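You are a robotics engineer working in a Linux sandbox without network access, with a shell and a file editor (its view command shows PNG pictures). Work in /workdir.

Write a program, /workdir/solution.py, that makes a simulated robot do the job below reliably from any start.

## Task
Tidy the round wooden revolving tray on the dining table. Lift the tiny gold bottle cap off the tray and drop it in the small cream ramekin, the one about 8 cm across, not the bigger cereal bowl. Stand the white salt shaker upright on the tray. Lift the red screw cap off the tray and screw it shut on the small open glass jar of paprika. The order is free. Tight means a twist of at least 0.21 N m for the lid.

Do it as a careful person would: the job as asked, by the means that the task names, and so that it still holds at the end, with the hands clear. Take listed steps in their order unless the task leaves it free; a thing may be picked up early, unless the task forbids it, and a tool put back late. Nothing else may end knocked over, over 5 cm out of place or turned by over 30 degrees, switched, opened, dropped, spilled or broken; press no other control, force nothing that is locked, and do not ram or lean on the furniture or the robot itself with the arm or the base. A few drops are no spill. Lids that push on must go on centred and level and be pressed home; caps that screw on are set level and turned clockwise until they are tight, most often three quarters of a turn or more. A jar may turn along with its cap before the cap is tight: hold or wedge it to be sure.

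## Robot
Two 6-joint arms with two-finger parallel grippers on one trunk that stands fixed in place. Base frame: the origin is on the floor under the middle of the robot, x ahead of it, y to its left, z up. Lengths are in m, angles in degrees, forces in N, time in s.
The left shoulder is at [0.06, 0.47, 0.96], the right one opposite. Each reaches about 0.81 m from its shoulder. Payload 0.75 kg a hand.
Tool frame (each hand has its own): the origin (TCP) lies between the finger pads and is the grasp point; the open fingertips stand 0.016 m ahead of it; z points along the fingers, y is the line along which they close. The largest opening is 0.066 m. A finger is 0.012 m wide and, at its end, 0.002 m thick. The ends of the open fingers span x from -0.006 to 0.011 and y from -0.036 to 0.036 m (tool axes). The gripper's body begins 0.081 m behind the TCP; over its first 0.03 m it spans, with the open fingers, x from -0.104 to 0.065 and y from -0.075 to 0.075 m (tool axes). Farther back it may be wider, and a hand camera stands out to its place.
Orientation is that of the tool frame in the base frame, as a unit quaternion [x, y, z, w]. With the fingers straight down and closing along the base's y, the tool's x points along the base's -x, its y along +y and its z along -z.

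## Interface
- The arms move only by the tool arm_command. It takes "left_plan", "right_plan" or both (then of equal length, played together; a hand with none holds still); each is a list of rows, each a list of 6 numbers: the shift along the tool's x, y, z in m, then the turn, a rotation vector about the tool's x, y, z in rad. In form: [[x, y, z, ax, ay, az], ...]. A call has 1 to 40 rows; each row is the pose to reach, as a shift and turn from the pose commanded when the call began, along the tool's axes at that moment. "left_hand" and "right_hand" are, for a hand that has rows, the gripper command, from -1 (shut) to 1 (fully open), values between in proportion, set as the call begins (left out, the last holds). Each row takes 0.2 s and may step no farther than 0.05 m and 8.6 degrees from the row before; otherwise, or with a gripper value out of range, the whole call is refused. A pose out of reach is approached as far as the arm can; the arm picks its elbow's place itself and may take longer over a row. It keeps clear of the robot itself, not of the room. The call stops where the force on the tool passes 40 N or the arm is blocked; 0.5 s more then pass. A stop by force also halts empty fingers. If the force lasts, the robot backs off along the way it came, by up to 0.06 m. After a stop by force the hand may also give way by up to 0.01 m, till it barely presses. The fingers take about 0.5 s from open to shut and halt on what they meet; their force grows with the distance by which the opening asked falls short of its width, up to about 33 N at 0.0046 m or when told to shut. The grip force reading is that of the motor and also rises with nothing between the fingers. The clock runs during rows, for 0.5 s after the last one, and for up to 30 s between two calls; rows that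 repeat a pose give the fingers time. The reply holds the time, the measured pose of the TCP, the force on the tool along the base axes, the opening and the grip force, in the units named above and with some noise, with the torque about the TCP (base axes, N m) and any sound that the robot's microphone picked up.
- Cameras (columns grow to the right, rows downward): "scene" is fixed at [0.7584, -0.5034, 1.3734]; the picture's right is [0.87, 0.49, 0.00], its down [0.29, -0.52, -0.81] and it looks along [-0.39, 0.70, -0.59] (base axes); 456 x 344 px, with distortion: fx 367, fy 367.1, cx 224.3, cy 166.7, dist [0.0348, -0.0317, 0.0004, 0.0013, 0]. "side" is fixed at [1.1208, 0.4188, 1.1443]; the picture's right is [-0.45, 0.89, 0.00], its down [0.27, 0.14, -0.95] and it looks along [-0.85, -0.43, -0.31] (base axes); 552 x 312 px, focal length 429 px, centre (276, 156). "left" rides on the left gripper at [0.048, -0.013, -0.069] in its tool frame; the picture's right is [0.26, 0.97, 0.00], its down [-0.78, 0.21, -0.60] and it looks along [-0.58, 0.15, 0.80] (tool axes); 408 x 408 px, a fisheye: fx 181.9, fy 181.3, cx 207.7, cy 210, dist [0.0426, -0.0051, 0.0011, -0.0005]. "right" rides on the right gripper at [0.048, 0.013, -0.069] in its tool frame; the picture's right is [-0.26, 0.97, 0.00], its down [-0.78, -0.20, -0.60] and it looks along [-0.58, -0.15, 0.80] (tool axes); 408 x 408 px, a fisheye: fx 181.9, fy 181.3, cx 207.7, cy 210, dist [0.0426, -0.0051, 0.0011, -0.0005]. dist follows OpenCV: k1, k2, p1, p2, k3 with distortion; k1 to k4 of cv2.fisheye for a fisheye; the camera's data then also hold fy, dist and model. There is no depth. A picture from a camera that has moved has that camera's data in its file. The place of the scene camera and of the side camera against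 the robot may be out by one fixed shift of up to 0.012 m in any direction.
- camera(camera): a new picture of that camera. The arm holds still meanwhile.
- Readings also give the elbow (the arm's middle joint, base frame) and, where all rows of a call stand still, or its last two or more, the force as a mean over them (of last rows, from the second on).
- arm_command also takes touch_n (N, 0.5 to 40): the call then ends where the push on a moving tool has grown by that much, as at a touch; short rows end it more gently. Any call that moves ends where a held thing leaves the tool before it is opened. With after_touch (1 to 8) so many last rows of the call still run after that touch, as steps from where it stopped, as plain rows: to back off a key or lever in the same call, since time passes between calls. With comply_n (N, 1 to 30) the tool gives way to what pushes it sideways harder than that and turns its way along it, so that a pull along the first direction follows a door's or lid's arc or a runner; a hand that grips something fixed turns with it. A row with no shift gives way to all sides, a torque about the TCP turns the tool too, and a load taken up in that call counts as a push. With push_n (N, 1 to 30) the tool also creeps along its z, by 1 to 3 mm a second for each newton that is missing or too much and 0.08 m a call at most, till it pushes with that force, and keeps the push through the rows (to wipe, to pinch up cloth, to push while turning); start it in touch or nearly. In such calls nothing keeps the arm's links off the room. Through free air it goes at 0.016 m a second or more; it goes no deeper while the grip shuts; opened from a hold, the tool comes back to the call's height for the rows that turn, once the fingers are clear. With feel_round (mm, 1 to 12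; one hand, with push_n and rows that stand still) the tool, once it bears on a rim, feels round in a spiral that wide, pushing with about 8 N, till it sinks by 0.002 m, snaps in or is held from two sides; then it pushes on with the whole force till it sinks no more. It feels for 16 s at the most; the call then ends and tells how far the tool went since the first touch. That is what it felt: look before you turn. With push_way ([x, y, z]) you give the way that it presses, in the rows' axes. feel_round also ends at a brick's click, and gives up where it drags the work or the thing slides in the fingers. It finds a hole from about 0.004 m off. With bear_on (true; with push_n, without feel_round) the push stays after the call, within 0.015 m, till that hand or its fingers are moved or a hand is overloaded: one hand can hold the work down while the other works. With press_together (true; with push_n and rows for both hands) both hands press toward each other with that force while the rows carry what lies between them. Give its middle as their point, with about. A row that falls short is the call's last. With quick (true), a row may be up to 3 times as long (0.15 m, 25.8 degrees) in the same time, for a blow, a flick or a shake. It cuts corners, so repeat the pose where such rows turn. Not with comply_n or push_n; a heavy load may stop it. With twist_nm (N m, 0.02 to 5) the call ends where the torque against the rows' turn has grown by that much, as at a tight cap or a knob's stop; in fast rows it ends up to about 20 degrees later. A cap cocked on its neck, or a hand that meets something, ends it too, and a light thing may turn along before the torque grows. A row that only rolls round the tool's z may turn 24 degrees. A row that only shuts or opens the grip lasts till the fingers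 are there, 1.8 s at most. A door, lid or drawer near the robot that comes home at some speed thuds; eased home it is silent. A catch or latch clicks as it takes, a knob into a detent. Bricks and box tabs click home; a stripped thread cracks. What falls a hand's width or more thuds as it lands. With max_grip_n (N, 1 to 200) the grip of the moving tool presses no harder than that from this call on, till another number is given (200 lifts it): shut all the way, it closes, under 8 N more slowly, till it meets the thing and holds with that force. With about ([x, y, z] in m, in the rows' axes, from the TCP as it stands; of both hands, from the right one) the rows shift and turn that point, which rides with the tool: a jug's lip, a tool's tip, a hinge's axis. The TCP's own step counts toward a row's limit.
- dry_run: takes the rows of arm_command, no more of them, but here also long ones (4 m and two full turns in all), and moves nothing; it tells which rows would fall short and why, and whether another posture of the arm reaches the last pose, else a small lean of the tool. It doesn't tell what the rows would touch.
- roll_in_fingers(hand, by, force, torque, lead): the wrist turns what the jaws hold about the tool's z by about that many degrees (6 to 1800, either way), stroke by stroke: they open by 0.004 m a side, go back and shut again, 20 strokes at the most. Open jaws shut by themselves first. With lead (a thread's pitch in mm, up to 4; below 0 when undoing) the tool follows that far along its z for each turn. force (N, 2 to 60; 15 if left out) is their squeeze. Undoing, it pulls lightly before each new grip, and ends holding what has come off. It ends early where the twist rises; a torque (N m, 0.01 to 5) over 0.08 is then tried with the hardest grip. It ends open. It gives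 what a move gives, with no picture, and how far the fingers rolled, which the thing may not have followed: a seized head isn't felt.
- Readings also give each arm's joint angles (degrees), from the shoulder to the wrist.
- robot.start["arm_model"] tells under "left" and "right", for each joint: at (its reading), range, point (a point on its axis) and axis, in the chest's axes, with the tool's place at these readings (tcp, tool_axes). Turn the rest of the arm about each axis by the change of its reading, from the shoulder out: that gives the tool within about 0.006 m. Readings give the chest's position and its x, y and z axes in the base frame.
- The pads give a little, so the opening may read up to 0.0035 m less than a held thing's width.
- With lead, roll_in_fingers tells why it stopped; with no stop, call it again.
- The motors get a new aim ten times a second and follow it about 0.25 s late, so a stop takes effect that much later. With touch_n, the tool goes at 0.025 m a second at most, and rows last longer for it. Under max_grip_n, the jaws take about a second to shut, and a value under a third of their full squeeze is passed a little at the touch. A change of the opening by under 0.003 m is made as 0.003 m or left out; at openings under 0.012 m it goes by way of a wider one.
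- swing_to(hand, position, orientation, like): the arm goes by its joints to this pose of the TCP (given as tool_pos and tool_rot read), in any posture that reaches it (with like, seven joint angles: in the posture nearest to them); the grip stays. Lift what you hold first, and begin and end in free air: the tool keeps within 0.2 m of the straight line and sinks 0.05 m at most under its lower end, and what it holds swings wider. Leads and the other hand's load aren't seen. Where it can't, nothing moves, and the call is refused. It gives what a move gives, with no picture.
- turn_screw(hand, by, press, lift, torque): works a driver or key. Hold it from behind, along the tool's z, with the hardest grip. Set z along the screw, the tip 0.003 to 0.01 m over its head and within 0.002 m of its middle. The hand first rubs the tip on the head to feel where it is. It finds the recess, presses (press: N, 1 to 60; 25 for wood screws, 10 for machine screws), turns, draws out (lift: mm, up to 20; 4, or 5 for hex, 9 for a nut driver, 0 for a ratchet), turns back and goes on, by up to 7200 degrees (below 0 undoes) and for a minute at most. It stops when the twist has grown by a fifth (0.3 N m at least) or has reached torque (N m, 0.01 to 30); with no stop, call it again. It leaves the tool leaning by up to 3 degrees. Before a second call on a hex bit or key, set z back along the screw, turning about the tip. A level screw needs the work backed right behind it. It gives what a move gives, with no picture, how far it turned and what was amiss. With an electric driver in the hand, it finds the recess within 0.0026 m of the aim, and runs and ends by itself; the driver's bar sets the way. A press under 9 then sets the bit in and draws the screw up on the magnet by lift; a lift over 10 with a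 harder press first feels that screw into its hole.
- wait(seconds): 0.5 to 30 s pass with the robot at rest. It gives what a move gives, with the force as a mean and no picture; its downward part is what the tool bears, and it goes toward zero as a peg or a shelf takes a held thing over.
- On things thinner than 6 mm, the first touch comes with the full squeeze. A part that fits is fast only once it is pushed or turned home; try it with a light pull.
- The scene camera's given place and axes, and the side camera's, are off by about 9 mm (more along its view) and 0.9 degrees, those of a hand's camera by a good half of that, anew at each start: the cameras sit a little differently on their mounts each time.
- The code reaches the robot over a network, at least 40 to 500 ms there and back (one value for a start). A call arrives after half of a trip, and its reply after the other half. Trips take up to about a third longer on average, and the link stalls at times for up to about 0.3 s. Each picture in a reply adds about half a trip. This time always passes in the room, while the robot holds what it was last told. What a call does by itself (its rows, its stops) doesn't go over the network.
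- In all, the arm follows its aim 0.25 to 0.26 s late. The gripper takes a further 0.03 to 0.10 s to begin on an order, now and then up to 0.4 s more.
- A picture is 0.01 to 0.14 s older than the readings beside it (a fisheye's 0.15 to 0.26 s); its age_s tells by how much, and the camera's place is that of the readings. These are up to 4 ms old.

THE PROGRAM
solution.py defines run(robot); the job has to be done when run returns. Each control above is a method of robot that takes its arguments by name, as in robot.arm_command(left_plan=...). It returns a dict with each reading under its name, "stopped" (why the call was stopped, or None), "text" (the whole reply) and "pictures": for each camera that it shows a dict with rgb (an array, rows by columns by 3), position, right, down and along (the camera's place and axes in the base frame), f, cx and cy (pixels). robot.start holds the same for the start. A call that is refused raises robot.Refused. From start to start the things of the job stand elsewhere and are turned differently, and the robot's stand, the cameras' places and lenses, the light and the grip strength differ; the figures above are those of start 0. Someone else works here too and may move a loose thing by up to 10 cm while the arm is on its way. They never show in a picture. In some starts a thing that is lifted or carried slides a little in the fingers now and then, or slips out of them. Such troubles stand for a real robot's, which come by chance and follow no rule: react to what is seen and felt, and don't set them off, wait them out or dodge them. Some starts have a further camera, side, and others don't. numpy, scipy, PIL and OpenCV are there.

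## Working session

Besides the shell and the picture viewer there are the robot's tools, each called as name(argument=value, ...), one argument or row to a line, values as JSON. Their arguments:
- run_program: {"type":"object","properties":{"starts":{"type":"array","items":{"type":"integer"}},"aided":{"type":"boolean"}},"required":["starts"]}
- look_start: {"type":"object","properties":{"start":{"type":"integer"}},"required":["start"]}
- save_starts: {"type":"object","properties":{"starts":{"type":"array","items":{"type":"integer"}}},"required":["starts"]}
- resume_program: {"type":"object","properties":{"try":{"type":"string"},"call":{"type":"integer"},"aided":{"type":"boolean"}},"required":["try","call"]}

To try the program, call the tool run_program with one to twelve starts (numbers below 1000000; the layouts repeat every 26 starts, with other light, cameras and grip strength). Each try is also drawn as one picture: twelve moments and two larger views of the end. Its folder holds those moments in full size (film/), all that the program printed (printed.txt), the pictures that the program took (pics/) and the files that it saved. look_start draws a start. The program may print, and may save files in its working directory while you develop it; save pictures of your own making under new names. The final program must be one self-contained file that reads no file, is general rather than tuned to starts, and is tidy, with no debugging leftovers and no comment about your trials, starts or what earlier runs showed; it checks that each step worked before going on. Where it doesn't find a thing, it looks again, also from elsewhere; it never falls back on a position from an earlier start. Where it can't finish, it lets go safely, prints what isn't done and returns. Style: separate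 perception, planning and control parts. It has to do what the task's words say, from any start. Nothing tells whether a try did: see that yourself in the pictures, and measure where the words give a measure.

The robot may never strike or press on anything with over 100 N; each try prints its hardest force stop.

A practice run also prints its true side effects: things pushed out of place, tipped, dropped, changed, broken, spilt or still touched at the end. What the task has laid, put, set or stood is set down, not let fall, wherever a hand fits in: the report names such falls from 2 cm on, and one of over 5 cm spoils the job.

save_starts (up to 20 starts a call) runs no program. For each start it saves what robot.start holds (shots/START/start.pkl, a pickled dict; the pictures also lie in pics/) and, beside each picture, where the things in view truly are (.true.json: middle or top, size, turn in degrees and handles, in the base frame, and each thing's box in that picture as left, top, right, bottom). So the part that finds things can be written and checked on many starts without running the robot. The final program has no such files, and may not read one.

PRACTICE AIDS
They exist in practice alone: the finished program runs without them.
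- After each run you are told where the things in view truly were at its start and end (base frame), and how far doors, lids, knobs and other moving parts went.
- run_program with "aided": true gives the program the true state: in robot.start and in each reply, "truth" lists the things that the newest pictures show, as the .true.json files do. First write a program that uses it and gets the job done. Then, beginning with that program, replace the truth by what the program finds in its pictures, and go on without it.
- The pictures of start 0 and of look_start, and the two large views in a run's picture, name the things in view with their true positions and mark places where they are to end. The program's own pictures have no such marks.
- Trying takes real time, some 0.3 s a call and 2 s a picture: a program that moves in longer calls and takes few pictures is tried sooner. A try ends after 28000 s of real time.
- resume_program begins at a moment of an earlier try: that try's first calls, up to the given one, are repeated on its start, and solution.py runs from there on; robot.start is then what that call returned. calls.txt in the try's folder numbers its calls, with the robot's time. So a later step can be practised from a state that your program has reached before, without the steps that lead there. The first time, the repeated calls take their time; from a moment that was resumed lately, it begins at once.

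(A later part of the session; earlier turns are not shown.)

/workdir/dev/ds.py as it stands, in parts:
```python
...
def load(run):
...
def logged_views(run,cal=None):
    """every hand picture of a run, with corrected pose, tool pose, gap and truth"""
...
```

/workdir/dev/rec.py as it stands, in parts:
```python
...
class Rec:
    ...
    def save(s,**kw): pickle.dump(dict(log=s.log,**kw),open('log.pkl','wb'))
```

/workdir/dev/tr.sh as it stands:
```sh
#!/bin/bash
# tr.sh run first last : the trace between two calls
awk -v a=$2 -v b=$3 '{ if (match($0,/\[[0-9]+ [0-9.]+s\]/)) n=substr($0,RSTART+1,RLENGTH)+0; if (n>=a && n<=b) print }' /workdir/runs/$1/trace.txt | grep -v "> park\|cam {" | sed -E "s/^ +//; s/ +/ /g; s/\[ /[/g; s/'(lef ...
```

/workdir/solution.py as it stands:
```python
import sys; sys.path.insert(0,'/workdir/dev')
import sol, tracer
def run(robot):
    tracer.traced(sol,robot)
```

View /tmp/map.png

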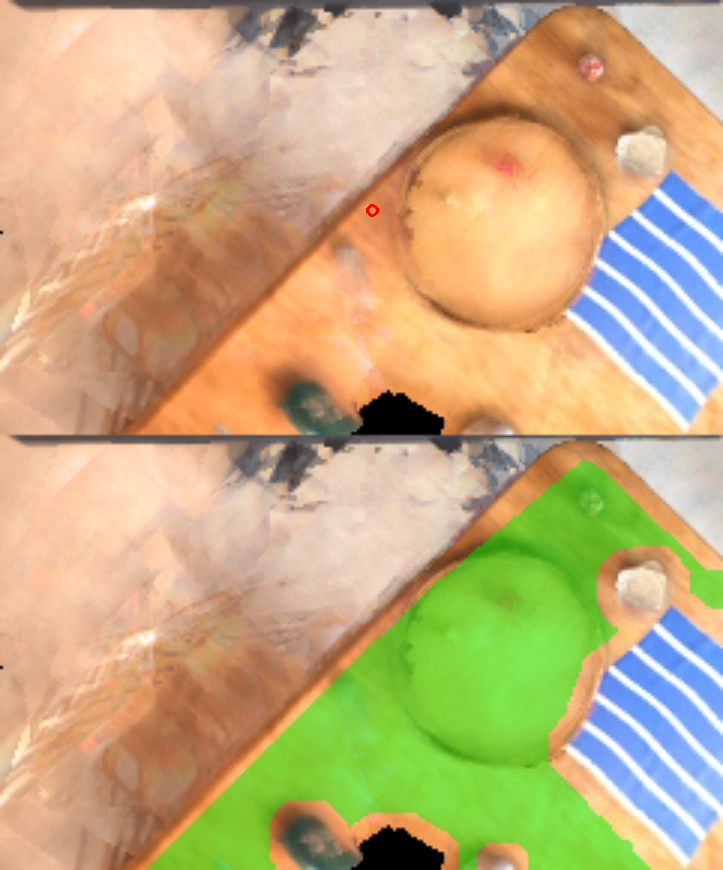

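```bash
cd /workdir; python3 - <<'E'
import pickle,numpy as np
D=pickle.load(open('runs/048_start11/log.pkl','rb'))
for i in range(284,291):
    n,kw,r=D['log'][i]
    print(i,n,{k:(len(v) if isinstance(v,list) else v) for k,v in kw.items()})
    print('   ',r['text'].replace('\n',' | ')[:900])
    print('   ',[ (t['name'],t.get('centre')) for t in r.get('truth') or [] if 'salt' in t['name']], list((r.get('pictures') or {}).keys()))
E
cat /tmp/slips.py; python3 /tmp/slips.py | tail -50
```

```text
284 arm_command {'right_plan': 3}
    time: 457.0 | left_tool_pos: [0.3137, 0.4774, 1.0784] | left_tool_rot: [0.01, 0.999, 0.039, 0.017] | left_force: [5.2, -0.6, 0.1] | left_torque: [-0.06, -0.16, 0.02] | left_finger_gap: 0.0659 | left_grasp_force: 0.1 | left_joint angles: [1.9, -21.2, 0.0, 108.1, -4.5, 91.2, 0.5] | left_elbow: [0.0071, 0.472, 1.261] | right_tool_pos: [0.6689, -0.1189, 0.8078] | right_tool_rot: [-0.265, 0.895, 0.064, 0.352] | right_force: [-26.2, -16.1, 4.4] | right_torque: [0.19, -0.39, -0.02] | right_finger_gap: 0.0659 | right_grasp_force: 0.0 | right_joint angles: [30.7, 59.4, 0.0, 51.2, -5.6, 27.6, 1.6] | right_elbow: [0.3079, -0.3229, 1.0618] | right joints allow a turn about the tool's z of: [170.0, -170.0] | chest position: [-0.0001, -0.0, 0.96] | chest axes: [[1.0, 0.0, 0.0], [0.0, 1.0, 0.0], [0.0, 0.0, 1.0]]
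    [('salt shaker', [0.666, -0.133, 0.791])] []
285 arm_command {'right_plan': 2, 'right_hand': -1.0}
    time: 458.4 | left_tool_pos: [0.3137, 0.4775, 1.0784] | left_tool_rot: [0.01, 0.999, 0.039, 0.017] | left_force: [4.9, -0.1, 0.7] | left_mean force: [4.62, -0.46, 0.52] | left_torque: [-0.05, -0.1, 0.03] | left_finger_gap: 0.0659 | left_grasp_force: 0.1 | left_joint angles: [1.9, -21.2, 0.0, 108.1, -4.5, 91.2, 0.5] | left_elbow: [0.0071, 0.472, 1.261] | right_tool_pos: [0.6692, -0.1182, 0.8083] | right_tool_rot: [-0.264, 0.896, 0.065, 0.352] | right_force: [-19.7, -12.8, 5.0] | right_mean force: [-22.27, -13.23, 4.07] | right_torque: [0.1, -0.29, 0.01] | right_finger_gap: 0.0277 | right_grasp_force: 21.1 | right_joint angles: [30.7, 59.6, 0.0, 50.6, -5.4, 28.0, 1.6] | right_elbow: [0.308, -0.322, 1.0601] | right joints allow a turn about the tool's z of: [170.0, -170.0] | chest position: [-0.0001, -0.0, 0.96] | chest axes: [[1.0, 0.0, 0.0], [0.0, 1.0, 0.0], [0.0, 0.0, 1.0]]
    [('salt shaker', [0.666, -0.133, 0.791])] []
286 arm_command {'right_plan': 4}
    time: 460.0 | left_tool_pos: [0.3137, 0.4776, 1.0785] | left_tool_rot: [0.01, 0.999, 0.039, 0.018] | left_force: [4.4, -0.3, 0.4] | left_torque: [-0.06, -0.1, 0.04] | left_finger_gap: 0.0659 | left_grasp_force: 0.0 | left_joint angles: [1.9, -21.2, 0.0, 108.1, -4.5, 91.2, 0.5] | left_elbow: [0.0071, 0.472, 1.261] | right_tool_pos: [0.6714, -0.1163, 0.8258] | right_tool_rot: [-0.262, 0.897, 0.065, 0.349] | right_force: [-3.2, -0.9, -9.5] | right_torque: [0.15, -0.4, 0.04] | right_finger_gap: 0.0277 | right_grasp_force: 21.3 | right_joint angles: [30.8, 58.8, 0.0, 48.5, -4.9, 31.2, 1.4] | right_elbow: [0.3068, -0.3229, 1.0638] | right joints allow a turn about the tool's z of: [170.0, -170.0] | chest position: [-0.0001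, -0.0, 0.96] | chest axes: [[1.0, 0.0, 0.0], [0.0, 1.0, 0.0], [0.0, 0.0, 1.0]]
    [('salt shaker', [0.668, -0.131, 0.809])] []
287 arm_command {'right_plan': 12}
    time: 463.1 | left_tool_pos: [0.3135, 0.4776, 1.0786] | left_tool_rot: [0.01, 0.999, 0.039, 0.018] | left_force: [4.3, 0.1, 0.7] | left_torque: [-0.05, -0.1, 0.02] | left_finger_gap: 0.0659 | left_grasp_force: 0.1 | left_joint angles: [1.9, -21.2, 0.0, 108.1, -4.6, 91.3, 0.5] | left_elbow: [0.0071, 0.472, 1.261] | right_tool_pos: [0.5016, -0.0181, 0.8424] | right_tool_rot: [-0.269, 0.887, 0.078, 0.366] | right_force: [14.2, 15.8, -7.9] | right_torque: [0.23, 0.01, 0.14] | right_finger_gap: 0.0273 | right_grasp_force: 21.4 | right_joint angles: [50.2, 42.0, 0.0, 79.6, -42.5, 21.8, 51.2] | right_elbow: [0.2169, -0.2818, 1.1429] | right joints allow a turn about the tool's z of: [120.0, -220.0] | chest position: [-0.0001, -0.0, 0.96] | chest axes: [[1.0, 0.0, 0.0], [0.0, 1.0, 0.0], [0.0, 0.0, 1.0]]
    [('salt shaker', [0.516, -0.03, 0.795])] []
288 arm_command {'right_plan': 3}
    time: 464.5 | left_tool_pos: [0.3135, 0.4776, 1.0786] | left_tool_rot: [0.01, 0.999, 0.039, 0.018] | left_force: [3.1, -1.1, 0.4] | left_torque: [-0.02, -0.06, 0.03] | left_finger_gap: 0.0659 | left_grasp_force: 0.1 | left_joint angles: [1.9, -21.2, 0.0, 108.1, -4.6, 91.3, 0.5] | left_elbow: [0.0071, 0.472, 1.261] | right_tool_pos: [0.5031, -0.011, 0.8437] | right_tool_rot: [-0.266, 0.884, 0.087, 0.373] | right_force: [-7.6, -10.0, 12.9] | right_torque: [-0.15, 0.18, -0.26] | right_finger_gap: 0.0246 | right_grasp_force: 20.9 | right_joint angles: [50.5, 42.6, 0.0, 78.6, -43.7, 21.1, 52.9] | right_elbow: [0.2171, -0.279, 1.1402] | right joints allow a turn about the tool's z of: [120.0, -230.0] | chest position: [-0.0002, 0.0001,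 0.96] | chest axes: [[1.0, 0.0, 0.0002], [0.0, 1.0, -0.0001], [-0.0002, 0.0001, 1.0]]
    [('salt shaker', [0.516, -0.026, 0.795])] []
289 arm_command {'right_plan': 2}
    time: 466.3 | left_tool_pos: [0.3134, 0.478, 1.0787] | left_tool_rot: [0.01, 0.999, 0.041, 0.018] | left_force: [1.4, 1.0, 1.2] | left_torque: [-0.12, 0.0, -0.04] | left_finger_gap: 0.0659 | left_grasp_force: 0.0 | left_joint angles: [1.9, -21.2, 0.0, 108.1, -4.7, 91.3, 0.6] | left_elbow: [0.0071, 0.472, 1.261] | right_tool_pos: [0.4977, -0.0219, 0.8369] | right_tool_rot: [-0.271, 0.892, 0.07, 0.355] | right_force: [-2.0, -5.1, 0.1] | right_torque: [0.3, -0.01, 0.18] | right_finger_gap: 0.0 | right_grasp_force: 16.3 | right_joint angles: [50.3, 42.0, 0.0, 79.9, -40.7, 23.1, 49.4] | right_elbow: [0.2159, -0.281, 1.1429] | right joints allow a turn about the tool's z of: [120.0, -220.0] | chest position: [-0.0001, -0.0, 0.96] | chest axes: [[1.0, 0.0, 0.0], [0.0, 1.0, 0.0], [0.0, 0.0, 1.0]] | heard: thud | stopped in row 2 (right hand): the held thing left the tool; the commanded pose is n
    [('salt shaker', [0.177, -0.301, 0.021])] []
290 arm_command {'right_plan': 1}
    time: 467.2 | left_tool_pos: [0.3134, 0.478, 1.0786] | left_tool_rot: [0.01, 0.999, 0.041, 0.018] | left_force: [1.3, 0.6, 0.3] | left_torque: [-0.08, -0.04, -0.08] | left_finger_gap: 0.0659 | left_grasp_force: 0.1 | left_joint angles: [1.9, -21.2, 0.0, 108.1, -4.7, 91.3, 0.6] | left_elbow: [0.0071, 0.472, 1.261] | right_tool_pos: [0.4978, -0.0218, 0.837] | right_tool_rot: [-0.269, 0.892, 0.071, 0.355] | right_force: [0.9, -0.2, -4.8] | right_torque: [0.09, -0.04, 0.09] | right_finger_gap: 0.0 | right_grasp_force: 16.7 | right_joint angles: [50.4, 42.0, 0.0, 79.9, -40.8, 23.1, 49.7] | right_elbow: [0.2159, -0.281, 1.1429] | right joints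 allow a turn about the tool's z of: [120.0, -220.0] | chest position: [-0.0001, -0.0, 0.96] | chest axes: [[1.0, 0.0, 0.0], [0.0, 1.0, 0.0], [0.0, 0.0, 1.0]]
    [('salt shaker', [-0.126, -0.225, 0.018])] []
import glob,re,numpy as np
tot={}
for f in sorted(glob.glob('/workdir/runs/0[2-4]*/trace.txt')):
    run=f.split('/')[-2]
    if 'dev:' in open(f[:-9]+'solution.py').read()[:20]: continue
    thing=None; g=None; hist=[]
    for l in open(f):
        m=re.search(r'> pick\(([a-z ]+)',l)
        if m: thing=m[1].strip()
        m=re.search(r"\[(\d+) ([\d.]+)s\] arm(\d+) +(\{.*\})? ?([lr]) p\[(.*?)\] t(-?\d+) y(-?\d+).* g([\d.]+)",l)
        if not m: continue
        p=np.array(m[6].split(),float); t=float(m[2])
        if m[4] and '-1.0' in m[4] and float(m[9])>15: g=(p,t,float(m[9]),m[7]); hist=[]; tot.setdefault(thing,set()).add(run.split('_')[1])
        elif g is not None: hist.append(m[3])
        if 'left the tool' in l and g is not None:
            d=p-g[0]; print(run,thing,'row',re.search(r'row (\d+)',l)[1],'calls',hist,'dt %.1f'%(t-g[1]),'dxy %.0f dz %.0f'%(np.hypot(*d[:2]),d[2]),'tilt',g[3],'gap',g[2])
print({k:len(v) for k,v in tot.items()})
020_start3 capped jar row 5 calls ['5'] dt 3.4 dxy 1 dz 60 tilt 0 gap 41.6
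020_start3 salt shaker row 5 calls ['5'] dt 2.3 dxy 1 dz 60 tilt 0 gap 30.6
026_start17 bottle cap row 4 calls ['4'] dt 2.0 dxy 1 dz 29 tilt 0 gap 22.3
026_start21 salt shaker row 9 calls ['5', '15'] dt 4.5 dxy 167 dz 64 tilt 36 gap 30.7
032_start108 salt shaker row 6 calls ['4', '6'] dt 3.6 dxy 56 dz 62 tilt 39 gap 29.8
034_start166 salt shaker row 7 calls ['4', '7'] dt 4.6 dxy 79 dz 62 tilt 51 gap 30.0
040_start195 salt shaker row 1 calls ['4', '4'] dt 2.7 dxy 5 dz 40 tilt 0 gap 30.8
040_start195 salt shaker row 4 calls ['4', '4'] dt 3.9 dxy 31 dz 58 tilt -1 gap 31.5
040_start195 salt shaker row 6 calls ['6'] dt 2.4 dxy 1 dz 59 tilt -0 gap 31.1
040_start197 bottle cap row 4 calls ['4', '11', '7', '4', '4'] dt 11.7 dxy 283 dz 34 tilt -0 gap 27.5
040_start199 salt shaker row 6 calls ['6'] dt 2.4 dxy 1 dz 57 tilt 45 gap 29.9
041_start204 bottle cap row 5 calls ['4', '12'] dt 4.0 dxy 77 dz 27 tilt 15 gap 25.7
041_start208 bottle cap row 12 calls ['4', '7', '16'] dt 7.4 dxy 318 dz 38 tilt 36 gap 25.5
041_start211 bottle cap row 8 calls ['3', '12', '9'] dt 8.1 dxy 326 dz 31 tilt 0 gap 25.7
041_start211 salt shaker row 5 calls ['5'] dt 2.6 dxy 1 dz 50 tilt 0 gap 31.4
041_start215 bottle cap row 14 calls ['3', '9', '14'] dt 8.3 dxy 363 dz 42 tilt 6 gap 25.6
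045_start175 salt shaker row 6 calls ['6'] dt 2.7 dxy 0 dz 59 tilt 0 gap 31.3
045_start215 salt shaker row 6 calls ['4', '6'] dt 4.5 dxy 74 dz 65 tilt 42 gap 31.0
045_start226 salt shaker row 6 calls ['6'] dt 2.4 dxy 1 dz 61 tilt 39 gap 30.3
045_start228 salt shaker row 6 calls ['4', '9'] dt 3.6 dxy 91 dz 29 tilt 42 gap 31.0
048_start11 salt shaker row 2 calls ['4', '12', '3', '2'] dt 7.9 dxy 196 dz 25 tilt 42 gap 27.7
048_start232 salt shaker row 6 calls ['4', '6'] dt 3.9 dxy 73 dz 62 tilt 48 gap 29.3
048_start239 salt shaker row 6 calls ['6'] dt 2.5 dxy 3 dz 52 tilt 39 gap 30.1
{'red cap': 88, 'capped jar': 21, 'bottle cap': 88, 'salt shaker': 88, 'jar': 22}
```

```bash
cd /workdir; dev/tr.sh 048_start232 200 345 150 | grep -v "choose" | cut -c1-140 | head -220
```

```text
> stays(salt shaker)
= stays -> True
[201 315.2s] arm4 r p[583.1 -82.6 75. ] t48 y-25 l0 F[-13 -11 6] T-0.11 g66.1 
> stays(salt shaker)
= stays -> True
[203 316.9s] arm3 r p[587.9 -81.9 63.8] t48 y-25 l0 F[-12 -11 6] T-0.07 g66.1 
[204 318.3s] arm3 r p[592.3 -80.4 59.6] t48 y-25 l-0 F[-13 -12 6] T-0.15 g66.1 
[205 319.8s] arm2 {h: -1.0} r p[593.5 -80.3 59.8] t48 y-24 l-0 F[-8 -7 5] T-0.05 g29.3 
= pick -> Choice(59 right t48 y-25)
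= fetch -> Choice(59 right t48 y-25)
> set_down(right [448.4 136.3 27. ])
> bring(right P[447.6 135.1 86.8])
[206 321.4s] arm4 r p[591.9 -82.4 72.1] t47 y-25 l-1 F[12 11 -10] T0.06 g29.3 
[207 323.7s] arm6 r p[562.3 -14.2 121.9] t48 y-18 l-0 F[4 4 0] T0.06 g0.0 STOP stopped in row 6 (right hand): the held thing left the tool; 
TROUBLE in bring(right P[447.6 135.1 86.8]): a move was stopped (stopped in row 6 (right hand): the held thing left the tool; the commanded 
> let_go(True)
[208 324.7s] arm1 r p[563.3 -14.7 125. ] t49 y-18 l-0 F[5 5 -6] T-0.05 g0.0 
[209 326.2s] arm2 {h: 1.0} r p[563.4 -14. 127.4] t49 y-18 l-0 F[9 11 -7] T-0.06 g66.1 
[210 328.3s] arm6 r p[536.5 -26.3 199.5] t51 y-18 l0 F[14 15 -4] T0.02 g66.1 
[211 332.5s] arm17 r p[320.2 -467.4 337.1] t3 y0 l1 F[12 1 6] T-0.05 g66.1 
[212 333.9s] arm3 r p[313. -472.3 329.3] t-0 y1 l1 F[0 0 4] T0.04 g66.1 
> stand_shaker()
> look_round(tray)
[213 337.0s] arm12 l p[470.9 171.9 199.8] t-1 y-0 l-0 F[-17 14 -5] T-0.05 g65.7 
= best_place(tray) -> ([470. 170. 0.] 0.471) err [0. 3.]
= look_round -> True
> fetch(salt shaker 72)
> search(salt shaker)
> look_round(salt shaker)
[215 339.0s] arm3 l p[471.5 171.6 206.3] t-1 y-0 l-0 F[-15 10 -6] T0.01 g65.7 
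[216 342.2s] arm12 l p[323.7 464.8 327.1] t-0 y-0 l0 F[12 -2 5] T0.02 g65.7 
[217 343.5s] arm3 l p[311.9 471.7 328.7] t0 y-0 l-0 F[11 0 6] T0.05 g65.7 
[218 347.5s] arm16 r p[560.7 -15.4 195.3] t38 y0 l-0 F[-18 -16 -2] T0.07 g66.1 
= best_place(salt shaker) -> ([568.3 -16.2 0. ] 0.443) err [-40.7 -39.2]
= best_side_place(salt shaker [562.3 -14.2 0. ] 0.160) -> ([618.3 36.8 0. ] 0.688)
TROUBLE in look_round(salt shaker): the salt shaker has fallen over
> let_go(True)
[220 352.3s] arm17 r p[324.3 -464.9 330.8] t2 y0 l1 F[11 1 4] T-0.00 g66.1 
[221 353.6s] arm3 r p[311.1 -472.6 329.9] t0 y1 l1 F[11 1 4] T0.02 g66.1 
> stand_shaker()
> look_round(tray)
[222 356.8s] arm12 l p[471.3 170.8 199.8] t-0 y0 l0 F[-17 14 -5] T0.00 g65.7 
= best_place(tray) -> ([470. 170. 0.] 0.449) err [0. 3.]
= look_round -> True
> right_shaker()
> search(salt shaker)
> look_round(salt shaker)
[224 359.6s] arm7 l p[573.8 82.3 201.3] t28 y-0 l0 F[-19 16 -3] T-0.07 g65.7 
[225 361.3s] arm5 l p[606.2 44.3 198.9] t38 y0 l-0 F[-22 18 -3] T0.04 g65.7 
= best_place(salt shaker) -> ([581.3 18.8 0. ] 0.529) err [-27.7 -4.2]
= best_side_place(salt shaker [618.3 36.8 0. ] 0.160) -> ([616.3 36.8 0. ] 0.591)
= look_round -> True
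> pick(salt shaker)
> approach(salt shaker)
= rescue(left [616.3 36.8 0. ]) -> None
= rescue(right [616.3 36.8 0. ]) -> None
TROUBLE in approach(salt shaker): no hand gets at the salt shaker
> let_go(True)
[227 366.2s] arm17 l p[325.1 465.6 326.9] t2 y-0 l0 F[12 -2 5] T-0.01 g65.7 
[228 367.6s] arm3 l p[310.6 470.5 329.1] t1 y0 l0 F[12 0 6] T-0.01 g65.7 
> stand_shaker()
> look_round(tray)
[229 370.8s] arm12 l p[471.2 170.7 203.1] t-0 y-0 l0 F[-18 13 -6] T0.04 g65.7 
= best_place(tray) -> ([470. 170. 0.] 0.461) err [0. 3.]
= look_round -> True
> fetch(salt shaker 72)
> search(salt shaker)
> look_round(salt shaker)
[231 373.7s] arm8 l p[605.5 41.3 199.4] t39 y0 l0 F[-23 19 -3] T0.04 g65.7 
= best_place(salt shaker) -> ([581.3 17.8 0. ] 0.510) err [-27.7 -5.2]
= best_side_place(salt shaker [616.3 36.8 0. ] 0.160) -> ([617.3 36.8 0. ] 0.571)
= look_round -> True
> pick(salt shaker)
> approach(salt shaker)
[233 376.6s] arm3 l p[579.4 18.5 187.9] t36 y0 l-0 F[-1 1 2] T-0.05 g65.7 
[234 378.0s] arm3 l p[581.5 17.5 172.2] t36 y-0 l0 F[4 -5 6] T0.05 g65.7 
= best_place(salt shaker) -> ([547. 79. 27.] 0.483) err [-62. 56.]
= best_side_place(salt shaker [581.3 17.8 0. ] 0.125) -> ([616.3 36.8 0. ] 0.609)
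> search(salt shaker)
> look_round(salt shaker)
[236 380.1s] arm4 l p[574.4 23.3 181.4] t34 y-0 l0 F[19 -16 -2] T-0.00 g65.7 
[237 381.6s] arm3 l p[581.2 17.7 201.2] t39 y-0 l0 F[25 -24 2] T-0.05 g65.7 
= best_place(salt shaker) -> ([577.3 14.8 0. ] 0.477) err [-31.7 -8.2]
= best_side_place(salt shaker [581.3 17.8 0. ] 0.160) -> ([616.3 37.8 0. ] 0.582)
= look_round -> True
[239 384.0s] arm3 l p[572.1 18. 203.8] t36 y0 l-0 F[-24 22 -4] T0.02 g65.7 
[240 385.6s] arm4 l p[574.9 16.5 172.4] t36 y0 l0 F[4 -4 6] T0.02 g65.7 
= best_place(salt shaker) -> ([573.3 17.8 0. ] 0.471) err [-35.7 -5.2]
= best_side_place(salt shaker [577.3 14.8 0. ] 0.125) -> ([615.3 36.8 0. ] 0.608)
= approach -> Choice(38 left t36 y0)
> straddle_tall(left salt shaker P[572.4 18.6 59.6])
[242 388.1s] arm6 l p[554.6 34.9 111.6] t36 y0 l0 F[20 -18 -3] T0.07 g65.7 
> stays(salt shaker)
= stays -> False
[244 389.6s] arm2 {h: 1.0} l p[554.5 35. 112. ] t36 y-0 l0 F[18 -17 -4] T0.08 g65.7 
[245 391.3s] arm5 l p[536.9 52.7 167.8] t36 y-0 l0 F[17 -15 -4] T-0.06 g65.7 
TROUBLE in straddle_tall(left salt shaker P[572.4 18.6 59.6]): the salt shaker is no longer before the fingers
> let_go(True)
[246 395.4s] arm16 l p[316.2 464.8 331.4] t2 y0 l0 F[12 -1 6] T-0.02 g65.7 
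[247 396.7s] arm3 l p[310.2 471. 324.5] t-0 y-0 l-0 F[-1 -2 0] T0.02 g65.7 
> stand_shaker()
> look_round(tray)
[248 399.8s] arm12 l p[468.4 168.2 193.4] t-1 y0 l0 F[-18 15 -5] T0.03 g65.7 
= best_place(tray) -> ([470. 170. 0.] 0.460) err [0. 3.]
= look_round -> True
> fetch(salt shaker 72)
> pick(salt shaker)
> approach(salt shaker)
[250 403.8s] arm8 l p[571.2 18.9 163.5] t32 y0 l0 F[-21 20 -2] T0.05 g65.7 
= best_place(salt shaker) -> ([534. 78. 27.] 0.473) err [-75. 55.]
= best_side_place(salt shaker [573.3 17.8 0. ] 0.125) -> ([615.3 36.8 0. ] 0.601)
> search(salt shaker)
> look_round(salt shaker)
[252 406.2s] arm4 l p[563.7 24. 198.2] t32 y0 l0 F[25 -22 1] T0.05 g65.7 
[253 407.5s] arm3 l p[572.3 16. 201. ] t39 y0 l0 F[25 -22 2] T0.03 g65.7 
= best_place(salt shaker) -> ([575.3 14.8 0. ] 0.458) err [-33.7 -8.2]
= best_side_place(salt shaker [573.3 17.8 0. ] 0.160) -> ([616.3 36.8 0. ] 0.589)
= look_round -> True
[255 410.0s] arm3 l p[572.1 17.2 205.3] t36 y-0 l0 F[-24 21 -4] T-0.08 g65.7 
[256 411.7s] arm4 l p[573.9 15.4 167.8] t36 y0 l-0 F[6 -5 6] T-0.01 g65.7 
= best_place(salt shaker) -> ([572.3 17.8 0. ] 0.443) err [-36.7 -5.2]
= best_side_place(salt shaker [575.3 14.8 0. ] 0.125) -> ([615.3 37.8 0. ] 0.595)
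= approach -> Choice(38 left t36 y-0)
> straddle_tall(left salt shaker P[571.4 18.6 59.6])
[258 414.1s] arm5 l p[552.9 35.1 119. ] t36 y0 l0 F[20 -18 -3] T0.04 g65.7 
> stays(salt shaker)
= stays -> True
[260 416.0s] arm4 l p[557.7 30.6 98.4] t36 y0 l0 F[-17 15 3] T0.06 g65.7 
> stays(salt shaker)
= stays -> False
[262 417.6s] arm2 {h: 1.0} l p[558.1 30.3 98.7] t36 y0 l0 F[-15 13 2] T-0.01 g65.7 
[263 419.6s] arm6 l p[540.5 48.7 152.8] t36 y0 l0 F[18 -16 -4] T0.03 g65.7 
TROUBLE in straddle_tall(left salt shaker P[571.4 18.6 59.6]): the salt shaker is no longer before the fingers
> let_go(True)
[264 423.6s] arm16 l p[317.4 459.6 329.2] t2 y1 l-0 F[12 -2 5] T-0.04 g65.7 
[265 424.9s] arm3 l p[311.7 467.4 323.8] t-0 y1 l-0 F[-9 0 -9] T0.02 g65.7 
> stand_shaker()
> look_round(tray)
[266 428.1s] arm12 l p[472.1 171. 201. ] t0 y-0 l0 F[-17 14 -5] T0.01 g65.7 
= best_place(tray) -> ([470. 169. 0.] 0.469) err [0. 2.]
= look_round -> True
> fetch(salt shaker 72)
> pick(salt shaker)
> approach(salt shaker)
[268 432.1s] arm8 l p[572.4 18.2 171.1] t33 y0 l-0 F[-23 20 -2] T-0.02 g65.7 
= best_place(salt shaker) -> ([574.3 16.8 0. ] 0.458) err [-34.7 -6.2]
= best_side_place(salt shaker [572.3 17.8 0. ] 0.125) -> ([616.3 36.8 0. ] 0.615)
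= approach -> Choice(34 left t33 y-0)
> straddle_tall(left salt shaker P[573.5 17.5 59.7])
[270 434.6s] arm5 l p[555.9 31.6 112.3] t33 y-0 l0 F[22 -20 -3] T-0.03 g65.7 
> stays(salt shaker)
= stays -> True
[272 436.4s] arm3 l p[567.3 25.2 104.6] t34 y-0 l0 F[-20 16 1] T-0.00 g65.7 
> stays(salt shaker)
= stays -> True
[274 438.3s] arm4 l p[568.7 21. 82. ] t33 y0 l0 F[-18 18 3] T0.05 g65.7 
> stays(salt shaker)
= stays -> True
[276 440.0s] arm3 l p[571.4 20.2 67.4] t33 y0 l0 F[-20 17 4] T0.07 g65.7 
[277 441.3s] arm3 l p[573.6 18.3 59.8] t33 y0 l0 F[-20 18 4] T0.08 g65.7 
[278 442.9s] arm2 {h: -1.0} l p[574.4 17.5 60.2] t33 y-0 l0 F[-6 4 4] T-0.05 g0.0 
[279 444.9s] arm2 {h: 1.0} l p[574.7 17.9 60.2] t33 y-0 l0 F[-4 6 0] T0.04 g66.1 
[280 446.6s] arm5 l p[558.5 32.2 113.7] t33 y-0 l0 F[19 -17 -5] T-0.03 g66.1 
TROUBLE in pick(salt shaker): the fingers missed the salt shaker
> let_go(True)
[281 448.0s] arm3 l p[558.4 32.3 118.2] t33 y-0 l0 F[-2 2 -8] T-0.02 g66.1 
[282 452.2s] arm17 l p[315.2 463.5 334.1] t3 y0 l-0 F[10 -1 5] T0.06 g66.1 
[283 453.5s] arm3 l p[309.2 469.5 325.6] t-0 y0 l-0 F[1 -1 4] T-0.02 g66.1 
> stand_shaker()
> look_round(tray)
[284 456.7s] arm12 l p[469.9 171.2 195.8] t-1 y-0 l0 F[-17 14 -4] T-0.02 g66.1 
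= best_place(tray) -> ([469. 170. 0.] 0.473) err [-1. 3.]
= look_round -> True
> fetch(salt shaker 72)
> pick(salt shaker)
> approach(salt shaker)
[286 460.8s] arm8 l p[571.5 19.8 163.8] t32 y-0 l-0 F[-22 20 -2] T0.00 g66.1 
= best_place(salt shaker) -> ([535. 79. 27.] 0.462) err [-74. 56.]
= best_side_place(salt shaker [574.3 16.8 0. ] 0.125) -> ([616.3 37.8 0. ] 0.585)
> search(salt shaker)
> look_round(salt shaker)
[288 463.1s] arm4 l p[564. 26.3 198.1] t32 y-0 l-0 F[25 -22 1] T-0.06 g66.1 
[289 464.4s] arm3 l p[574.1 15.9 201.3] t39 y-0 l0 F[26 -22 2] T-0.02 g66.1 
= best_place(salt shaker) -> ([576.3 14.8 0. ] 0.483) err [-32.7 -8.2]
= best_side_place(salt shaker [574.3 16.8 0. ] 0.160) -> ([616.3 36.8 0. ] 0.617)
= look_round -> True
[291 467.2s] arm3 l p[571.4 17. 202.4] t36 y-0 l-0 F[-24 21 -5] T-0.06 g66.1 
[292 468.7s] arm4 l p[577.3 15.2 173.1] t36 y-0 l-0 F[5 -4 7] T0.00 g66.1 
= best_place(salt shaker) -> ([574.3 16.8 0. ] 0.472) err [-34.7 -6.2]
= best_side_place(salt shaker [576.3 14.8 0. ] 0.125) -> ([616.3 36.8 0. ] 0.611)
= approach -> Choice(38 left t36 y-0)
> straddle_tall(left salt shaker P[573.4 17.6 59.6])
[294 471.4s] arm6 l p[556.6 34.9 115.7] t36 y-0 l0 F[21 -19 -4] T0.07 g66.1 
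> stays(salt shaker)
= stays -> True
[296 473.3s] arm4 l p[561.5 28.4 98.7] t36 y-0 l0 F[-17 15 4] T-0.07 g66.1 
> stays(salt shaker)
= stays -> True
[298 475.2s] arm4 l p[567.5 22.8 77.9] t36 y-0 l0 F[-18 15 3] T-0.07 g66.1 
> stays(salt shaker)
= stays -> True
[300 477.0s] arm3 l p[571.3 20.2 66.1] t36 y-0 l0 F[-20 18 3] T0.06 g66.1 
[301 478.3s] arm3 l p[574.8 17.5 59.9] t36 y0 l-0 F[-16 14 4] T-0.06 g66.1 
[302 479.9s] arm2 {h: -1.0} l p[575.9 16.4 60.8] t37 y0 l-0 F[-9 8 4] T-0.11 g0.0 
[303 481.8s] arm2 {h: 1.0} l p[576.2 16.7 60.7] t36 y0 l0 F[-4 3 0] T0.04 g65.7 
[304 483.8s] arm6 l p[557.2 33.7 115.1] t36 y0 l0 F[18 -17 -6] T-0.10 g65.7 
TROUBLE in pick(salt shaker): the fingers missed the salt shaker
> let_go(True)
[305 485.2s] arm3 l p[557.1 33.8 119.2] t37 y0 l0 F[17 -13 -6] T-0.05 g65.7 
[306 489.4s] arm17 l p[317.5 463.5 332.8] t2 y0 l0 F[12 -2 6] T0.04 g65.7 
[307 490.7s] arm3 l p[308.9 469.3 327.2] t-0 y-0 l-0 F[1 -1 4] T-0.00 g65.7 
> stand_shaker()
> look_round(tray)
[308 493.9s] arm12 l p[467.2 172.5 199.7] t-1 y0 l0 F[-15 12 -4] T0.02 g65.7 
= best_place(tray) -> ([470. 170. 0.] 0.460) err [0. 3.]
= look_round -> True
> fetch(salt shaker 72)
> pick(salt shaker)
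> approach(salt shaker)
[310 498.1s] arm8 l p[572.1 21.4 165.5] t32 y-0 l0 F[-21 20 -2] T0.03 g65.7 
```

```bash
cd /workdir; rm -f /tmp/*.png; python3 - <<'E'
import sys; sys.path.insert(0,'/workdir/dev')
from ds import *
from PIL import Image
V={v.call:v for v in logged_views('048_start232')}
t=[cv2.resize(V[c].rgb,None,fx=1.3,fy=1.3) for c in (219,226,235,273)]
print(V[219].truth['salt shaker'])
Image.fromarray(np.vstack([np.hstack(t[:2]),np.hstack(t[2:])]).astype(np.uint8)).save('/tmp/a.png')
E
```

```text
{'name': 'salt shaker', 'centre': [0.609, 0.023, 0.768], 'size': [0.042, 0.042, 0.082], 'yaw': -27.0, 'tilt': 95, 'foot_top_z': [0.735, 0.801]}
```

View /tmp/a.png

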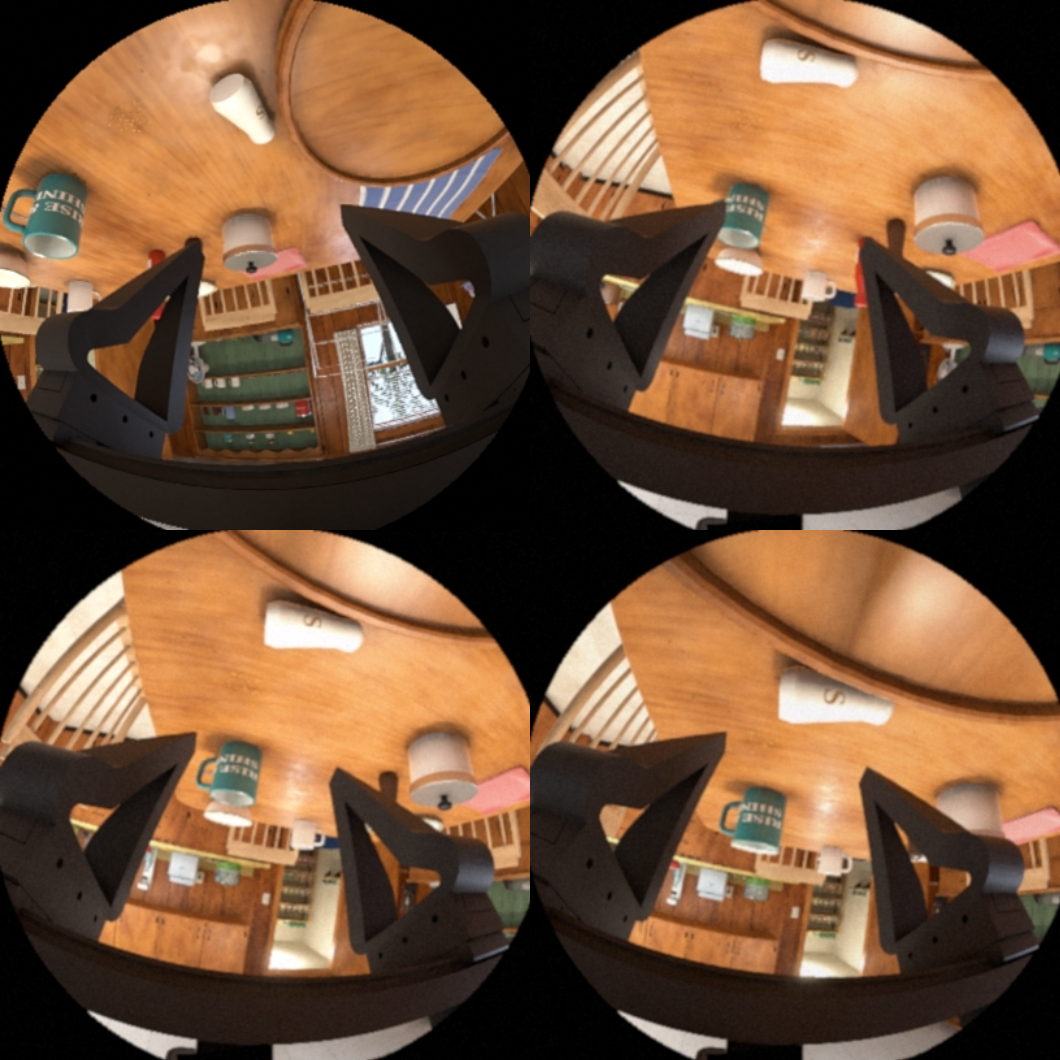

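```bash
cd /workdir; cat dev/rescuetest.py; cat dev/plantest.py | head -50; cat dev/exp4.py; cat dev/devsol.py
```

```text
from plantest import *
rng=np.random.default_rng(int(sys.argv[1])); res=[]
for k in range(int(sys.argv[2])):
    s=rng.integers(26); j=job_for(s); S=j.scene; T=S.places[TRAY]; sh=S.places.pop(SHAKER)
    del S.places[LID]; del S.places[CAP]; S.places[CAPPED_JAR]=S.places.pop(JAR)
    while True:
        p=sh+unit(T-sh)*rng.uniform(0.02,0.16)+np.r_[rng.normal(0,0.04,2),0]; h=rng.uniform(-np.pi,np.pi)
        ends=np.array([p-0.058*spokes(np.array(h)),p+0.02*spokes(np.array(h))]); dd=apart(ends,T)
        if (dd.min()>0.185 or dd.max()<0.135): break
    p[2]=S.ground(p); o=[]; t=time.time()
    head='%2d p%s rim%.0f h%4.0f L%.2f R%.2f'%(s,(p*1000).round(),1000*apart(p,T)-165,h/DEG,*[apart(p,a.shoulder) for a in j.arms])
    for step in range(4):
        S.put(FALLEN_SHAKER,p); S.shaker_heading=h; c=S.rescue(j.arms,p)
        if not c: o.append('NONE'); break
        shape,goal,pose=c.detail; a=stance(c.arm,c.pose)/DEG; b=stance(c.arm,pose)/DEG
        o.append('%s t%.0f y%.0f l%.0f -> t%.0f y%.0f l%.0f c%.0f o%.0f'%(c.arm.side[0],*a[3:],*b[3:],c.cost,1000*apart(goal,T)))
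        if shape is SHAKER: break
        ax=(pose@inverse(c.pose))[:3,:3]@spokes(np.array(h)); h=np.arctan2(ax[1],ax[0]); p=goal
    print(head,' | '.join(o),'%.0fs'%(time.time()-t))
import sys,time; sys.path.insert(0,'/workdir/dev')
from ds import *
from lay import places
class Fake: Refused=Exception
def on_table(s,p,tray,m):
    if s in (1,3,6,13,16,19): return (p[...,0]>0.26+m)&(p[...,1]<0.125-m)
    return ((p-tray)@np.array([-0.707,-0.707,0])<0.195-m)
def job_for(s):
    r=Fake(); r.start=pickle.load(open(f'/workdir/shots/{s}/start.pkl','rb')); j=Job(r); P=places(s)
    for k,sh,z in (('tray',TRAY,0),('cap',CAP,TRAY_FLOOR),('lid',LID,TRAY_FLOOR),('jar',JAR,0),('ram',RAMEKIN,0),('sh',SHAKER,0)): j.scene.places[sh]=np.r_[P[k],z]
    for a in j.arms: a.eye=np.array([0.048,-0.013 if a.side=='left' else 0.013,-0.069])
    g=level_grid(Scene.MIDDLE,Scene.HALF,0.01).reshape(-1,3); j.scene.standing_room=g[on_table(s%26,g,j.scene.places[TRAY],0.033)]
    return j
def d(c):
    if not c: return 'NONE'
    s=stance(c.arm,c.pose); return '%s t%2.0f y%4.0f c%2.0f'%(c.arm.side[0],s[3]/DEG,s[4]/DEG,c.cost)
class Held:
    def __init__(s,c): s.pose=c.pose; s.side=c.arm.side; s.gap=0.041
if __name__=='__main__':
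  for s in map(int,sys.argv[2:]) if sys.argv[2:] else range(26):
    t=time.time(); j=job_for(s); S=j.scene; jar=S.places[JAR]; o=[]
    if 'l' in sys.argv[1]:
        c=cheapest(S.lid_transfer(a,S.places[LID],39) for a in j.arms); o.append('lid '+d(c))
        a=c.arm; seat=S.grip(a,LID,jar+JAR.height*UP,stance(a,c.pose)[3]); o.append('seat '+d(seat)); ov=S.overlook(a,jar,seat.pose); o.append('ov %s'%(None if ov is None else round(np.linalg.norm(between(ov,seat.pose)[3:])/DEG)))
    del S.places[LID]; del S.places[JAR]; S.places[CAPPED_JAR]=jar
    if 'j' in sys.argv[1]:
        c=S.station(j.arms,12); o.append('hold '+d(c)); spot=jar if c.detail is None else c.detail
        o.append('room %2.0f'%(1000*S.room(c.arm,[c.pose],HOLD_GAP,CAPPED_JAR)[0])+' q2 %.1f sp%2.0f'%(c.arm.posture_for(c.pose)[1]/DEG,1000*spare_reach(c.arm,c.pose)))
        o.append('stroke %4.0f %4.0f'%tuple(np.array(screwing_stroke(j.other(c.arm),spot,Held(c)))/DEG))
        if c.detail is not None: o.append('(%.2f %.2f) %3.0fmm '%(*spot[:2],1000*apart(spot,jar))+d(cheapest(S.shift(a,jar,spot) for a in j.arms)))
    if 'c' in sys.argv[1]:
        dr={a:S.drop(a) for a in j.arms}; c=cheapest(S.grip(a,CAP,S.places[CAP],t) for a in j.arms if dr[a] for t in tilts_to(42)); o.append('cap '+d(c)); x=dr[c.arm] if c else cheapest(dr.values()); o.append('drop '+d(x)+' z%.0f'%(1000*carry(x.pose,0.013*UP)[2]))
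    del S.places[CAP]
    if 's' in sys.argv[1]:
        mid=S.places[TRAY]+TRAY_FLOOR*UP
        c=cheapest(S.transfer(a,SHAKER,S.places[SHAKER],[mid+off*spokes(heading(mid,a.shoulder)) for off in (0,.025,.04,.05)],72) for a in j.arms); o.append('sh '+d(c)+(' o%.0f'%(1000*apart(c.detail,mid)) if c else ''))
    print('%2d'%s,'|'.join(o),'%.0fs'%(time.time()-t))
"""dev: lays the shaker down on purpose, then lets the program recover"""
import sys; sys.path.insert(0,'/workdir/dev')
import sol as S, tracer, numpy as np
from sol import *
def main(rec):
    job=Job(rec); job.survey(); sc=job.scene; rng=np.random.default_rng(int(abs(rec.start['left_force'][0]*1000+rec.start['right_force'][1]*77+rec.start['right_tool_pos'][1]*1e4)))
    attempt(job,job.drop_cap,'cap')
    arm=job.fetch(LID,sc.lid_transfer,33).arm
    T=sc.places[TRAY]
    for spot in sc.standing_room[np.argsort(apart(sc.standing_room,sc.places[JAR]))]:
        if apart(spot,T)>0.22 and all(apart(spot,p)>o.radius+0.05 for o,p in sc.others(LID)) and spot[0]>0.25 and sc.leave(arm,spot): job.set_down(arm,spot); break
    for k in range(2):
        mid=T+TRAY_FLOOR*UP
        c=job.fetch(SHAKER,lambda a,p,m: sc.transfer(a,SHAKER,p,[mid+o*spokes(heading(mid,a.shoulder)) for o in (0,.05)],m),60); arm=c.arm; p0=arm.load.origin
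        for _ in range(300):
            p=p0+np.r_[rng.normal(0,0.04,2),0]; p[2]=sc.ground(p); h=rng.uniform(-np.pi,np.pi); d=apart(np.array([p,p+0.08*spokes(np.array(h))]),T)
            if not (d.min()>0.19 or d.max()<0.13): continue
            pose=swivel(p+0.02*spokes(np.array(h)),38*DEG*spokes(np.array(h+np.pi/2)))@make_pose(p-p0)@arm.pose
            if easy(arm,raised(pose,0.02)) and wrist_bends(arm,pose)[0]>LEAST_BEND and sc.room(arm,[pose],without=SHAKER)[0]>0.005: break
        else: print('no lay'); return
        job.travel(arm,raised(pose,0.03)); arm.go(raised(pose,0.003)); arm.grip(FULL_GAP); arm.go(within_reach(arm,raised(arm.pose,0.07))); arm.load=None; sc.lose(SHAKER,p); free_hands(job)
        t=rec.truth['salt shaker']; n=len(rec.log); print('[%d] laid'%n,t['centre'],t.get('tilt'),'h%.0f'%(h/DEG))
        ok=attempt(job,job.stand_shaker,'shaker'); t=rec.truth['salt shaker']; print('[%d] ->'%len(rec.log),ok,t['centre'],t.get('tilt'))
        if not ok: break
    free_hands(job)
def run(robot): tracer.traced(S,robot,main)
import sys; sys.path.insert(0,'/workdir/dev')
import sol, tracer
def run(robot):
    tracer.traced(sol,robot)
```

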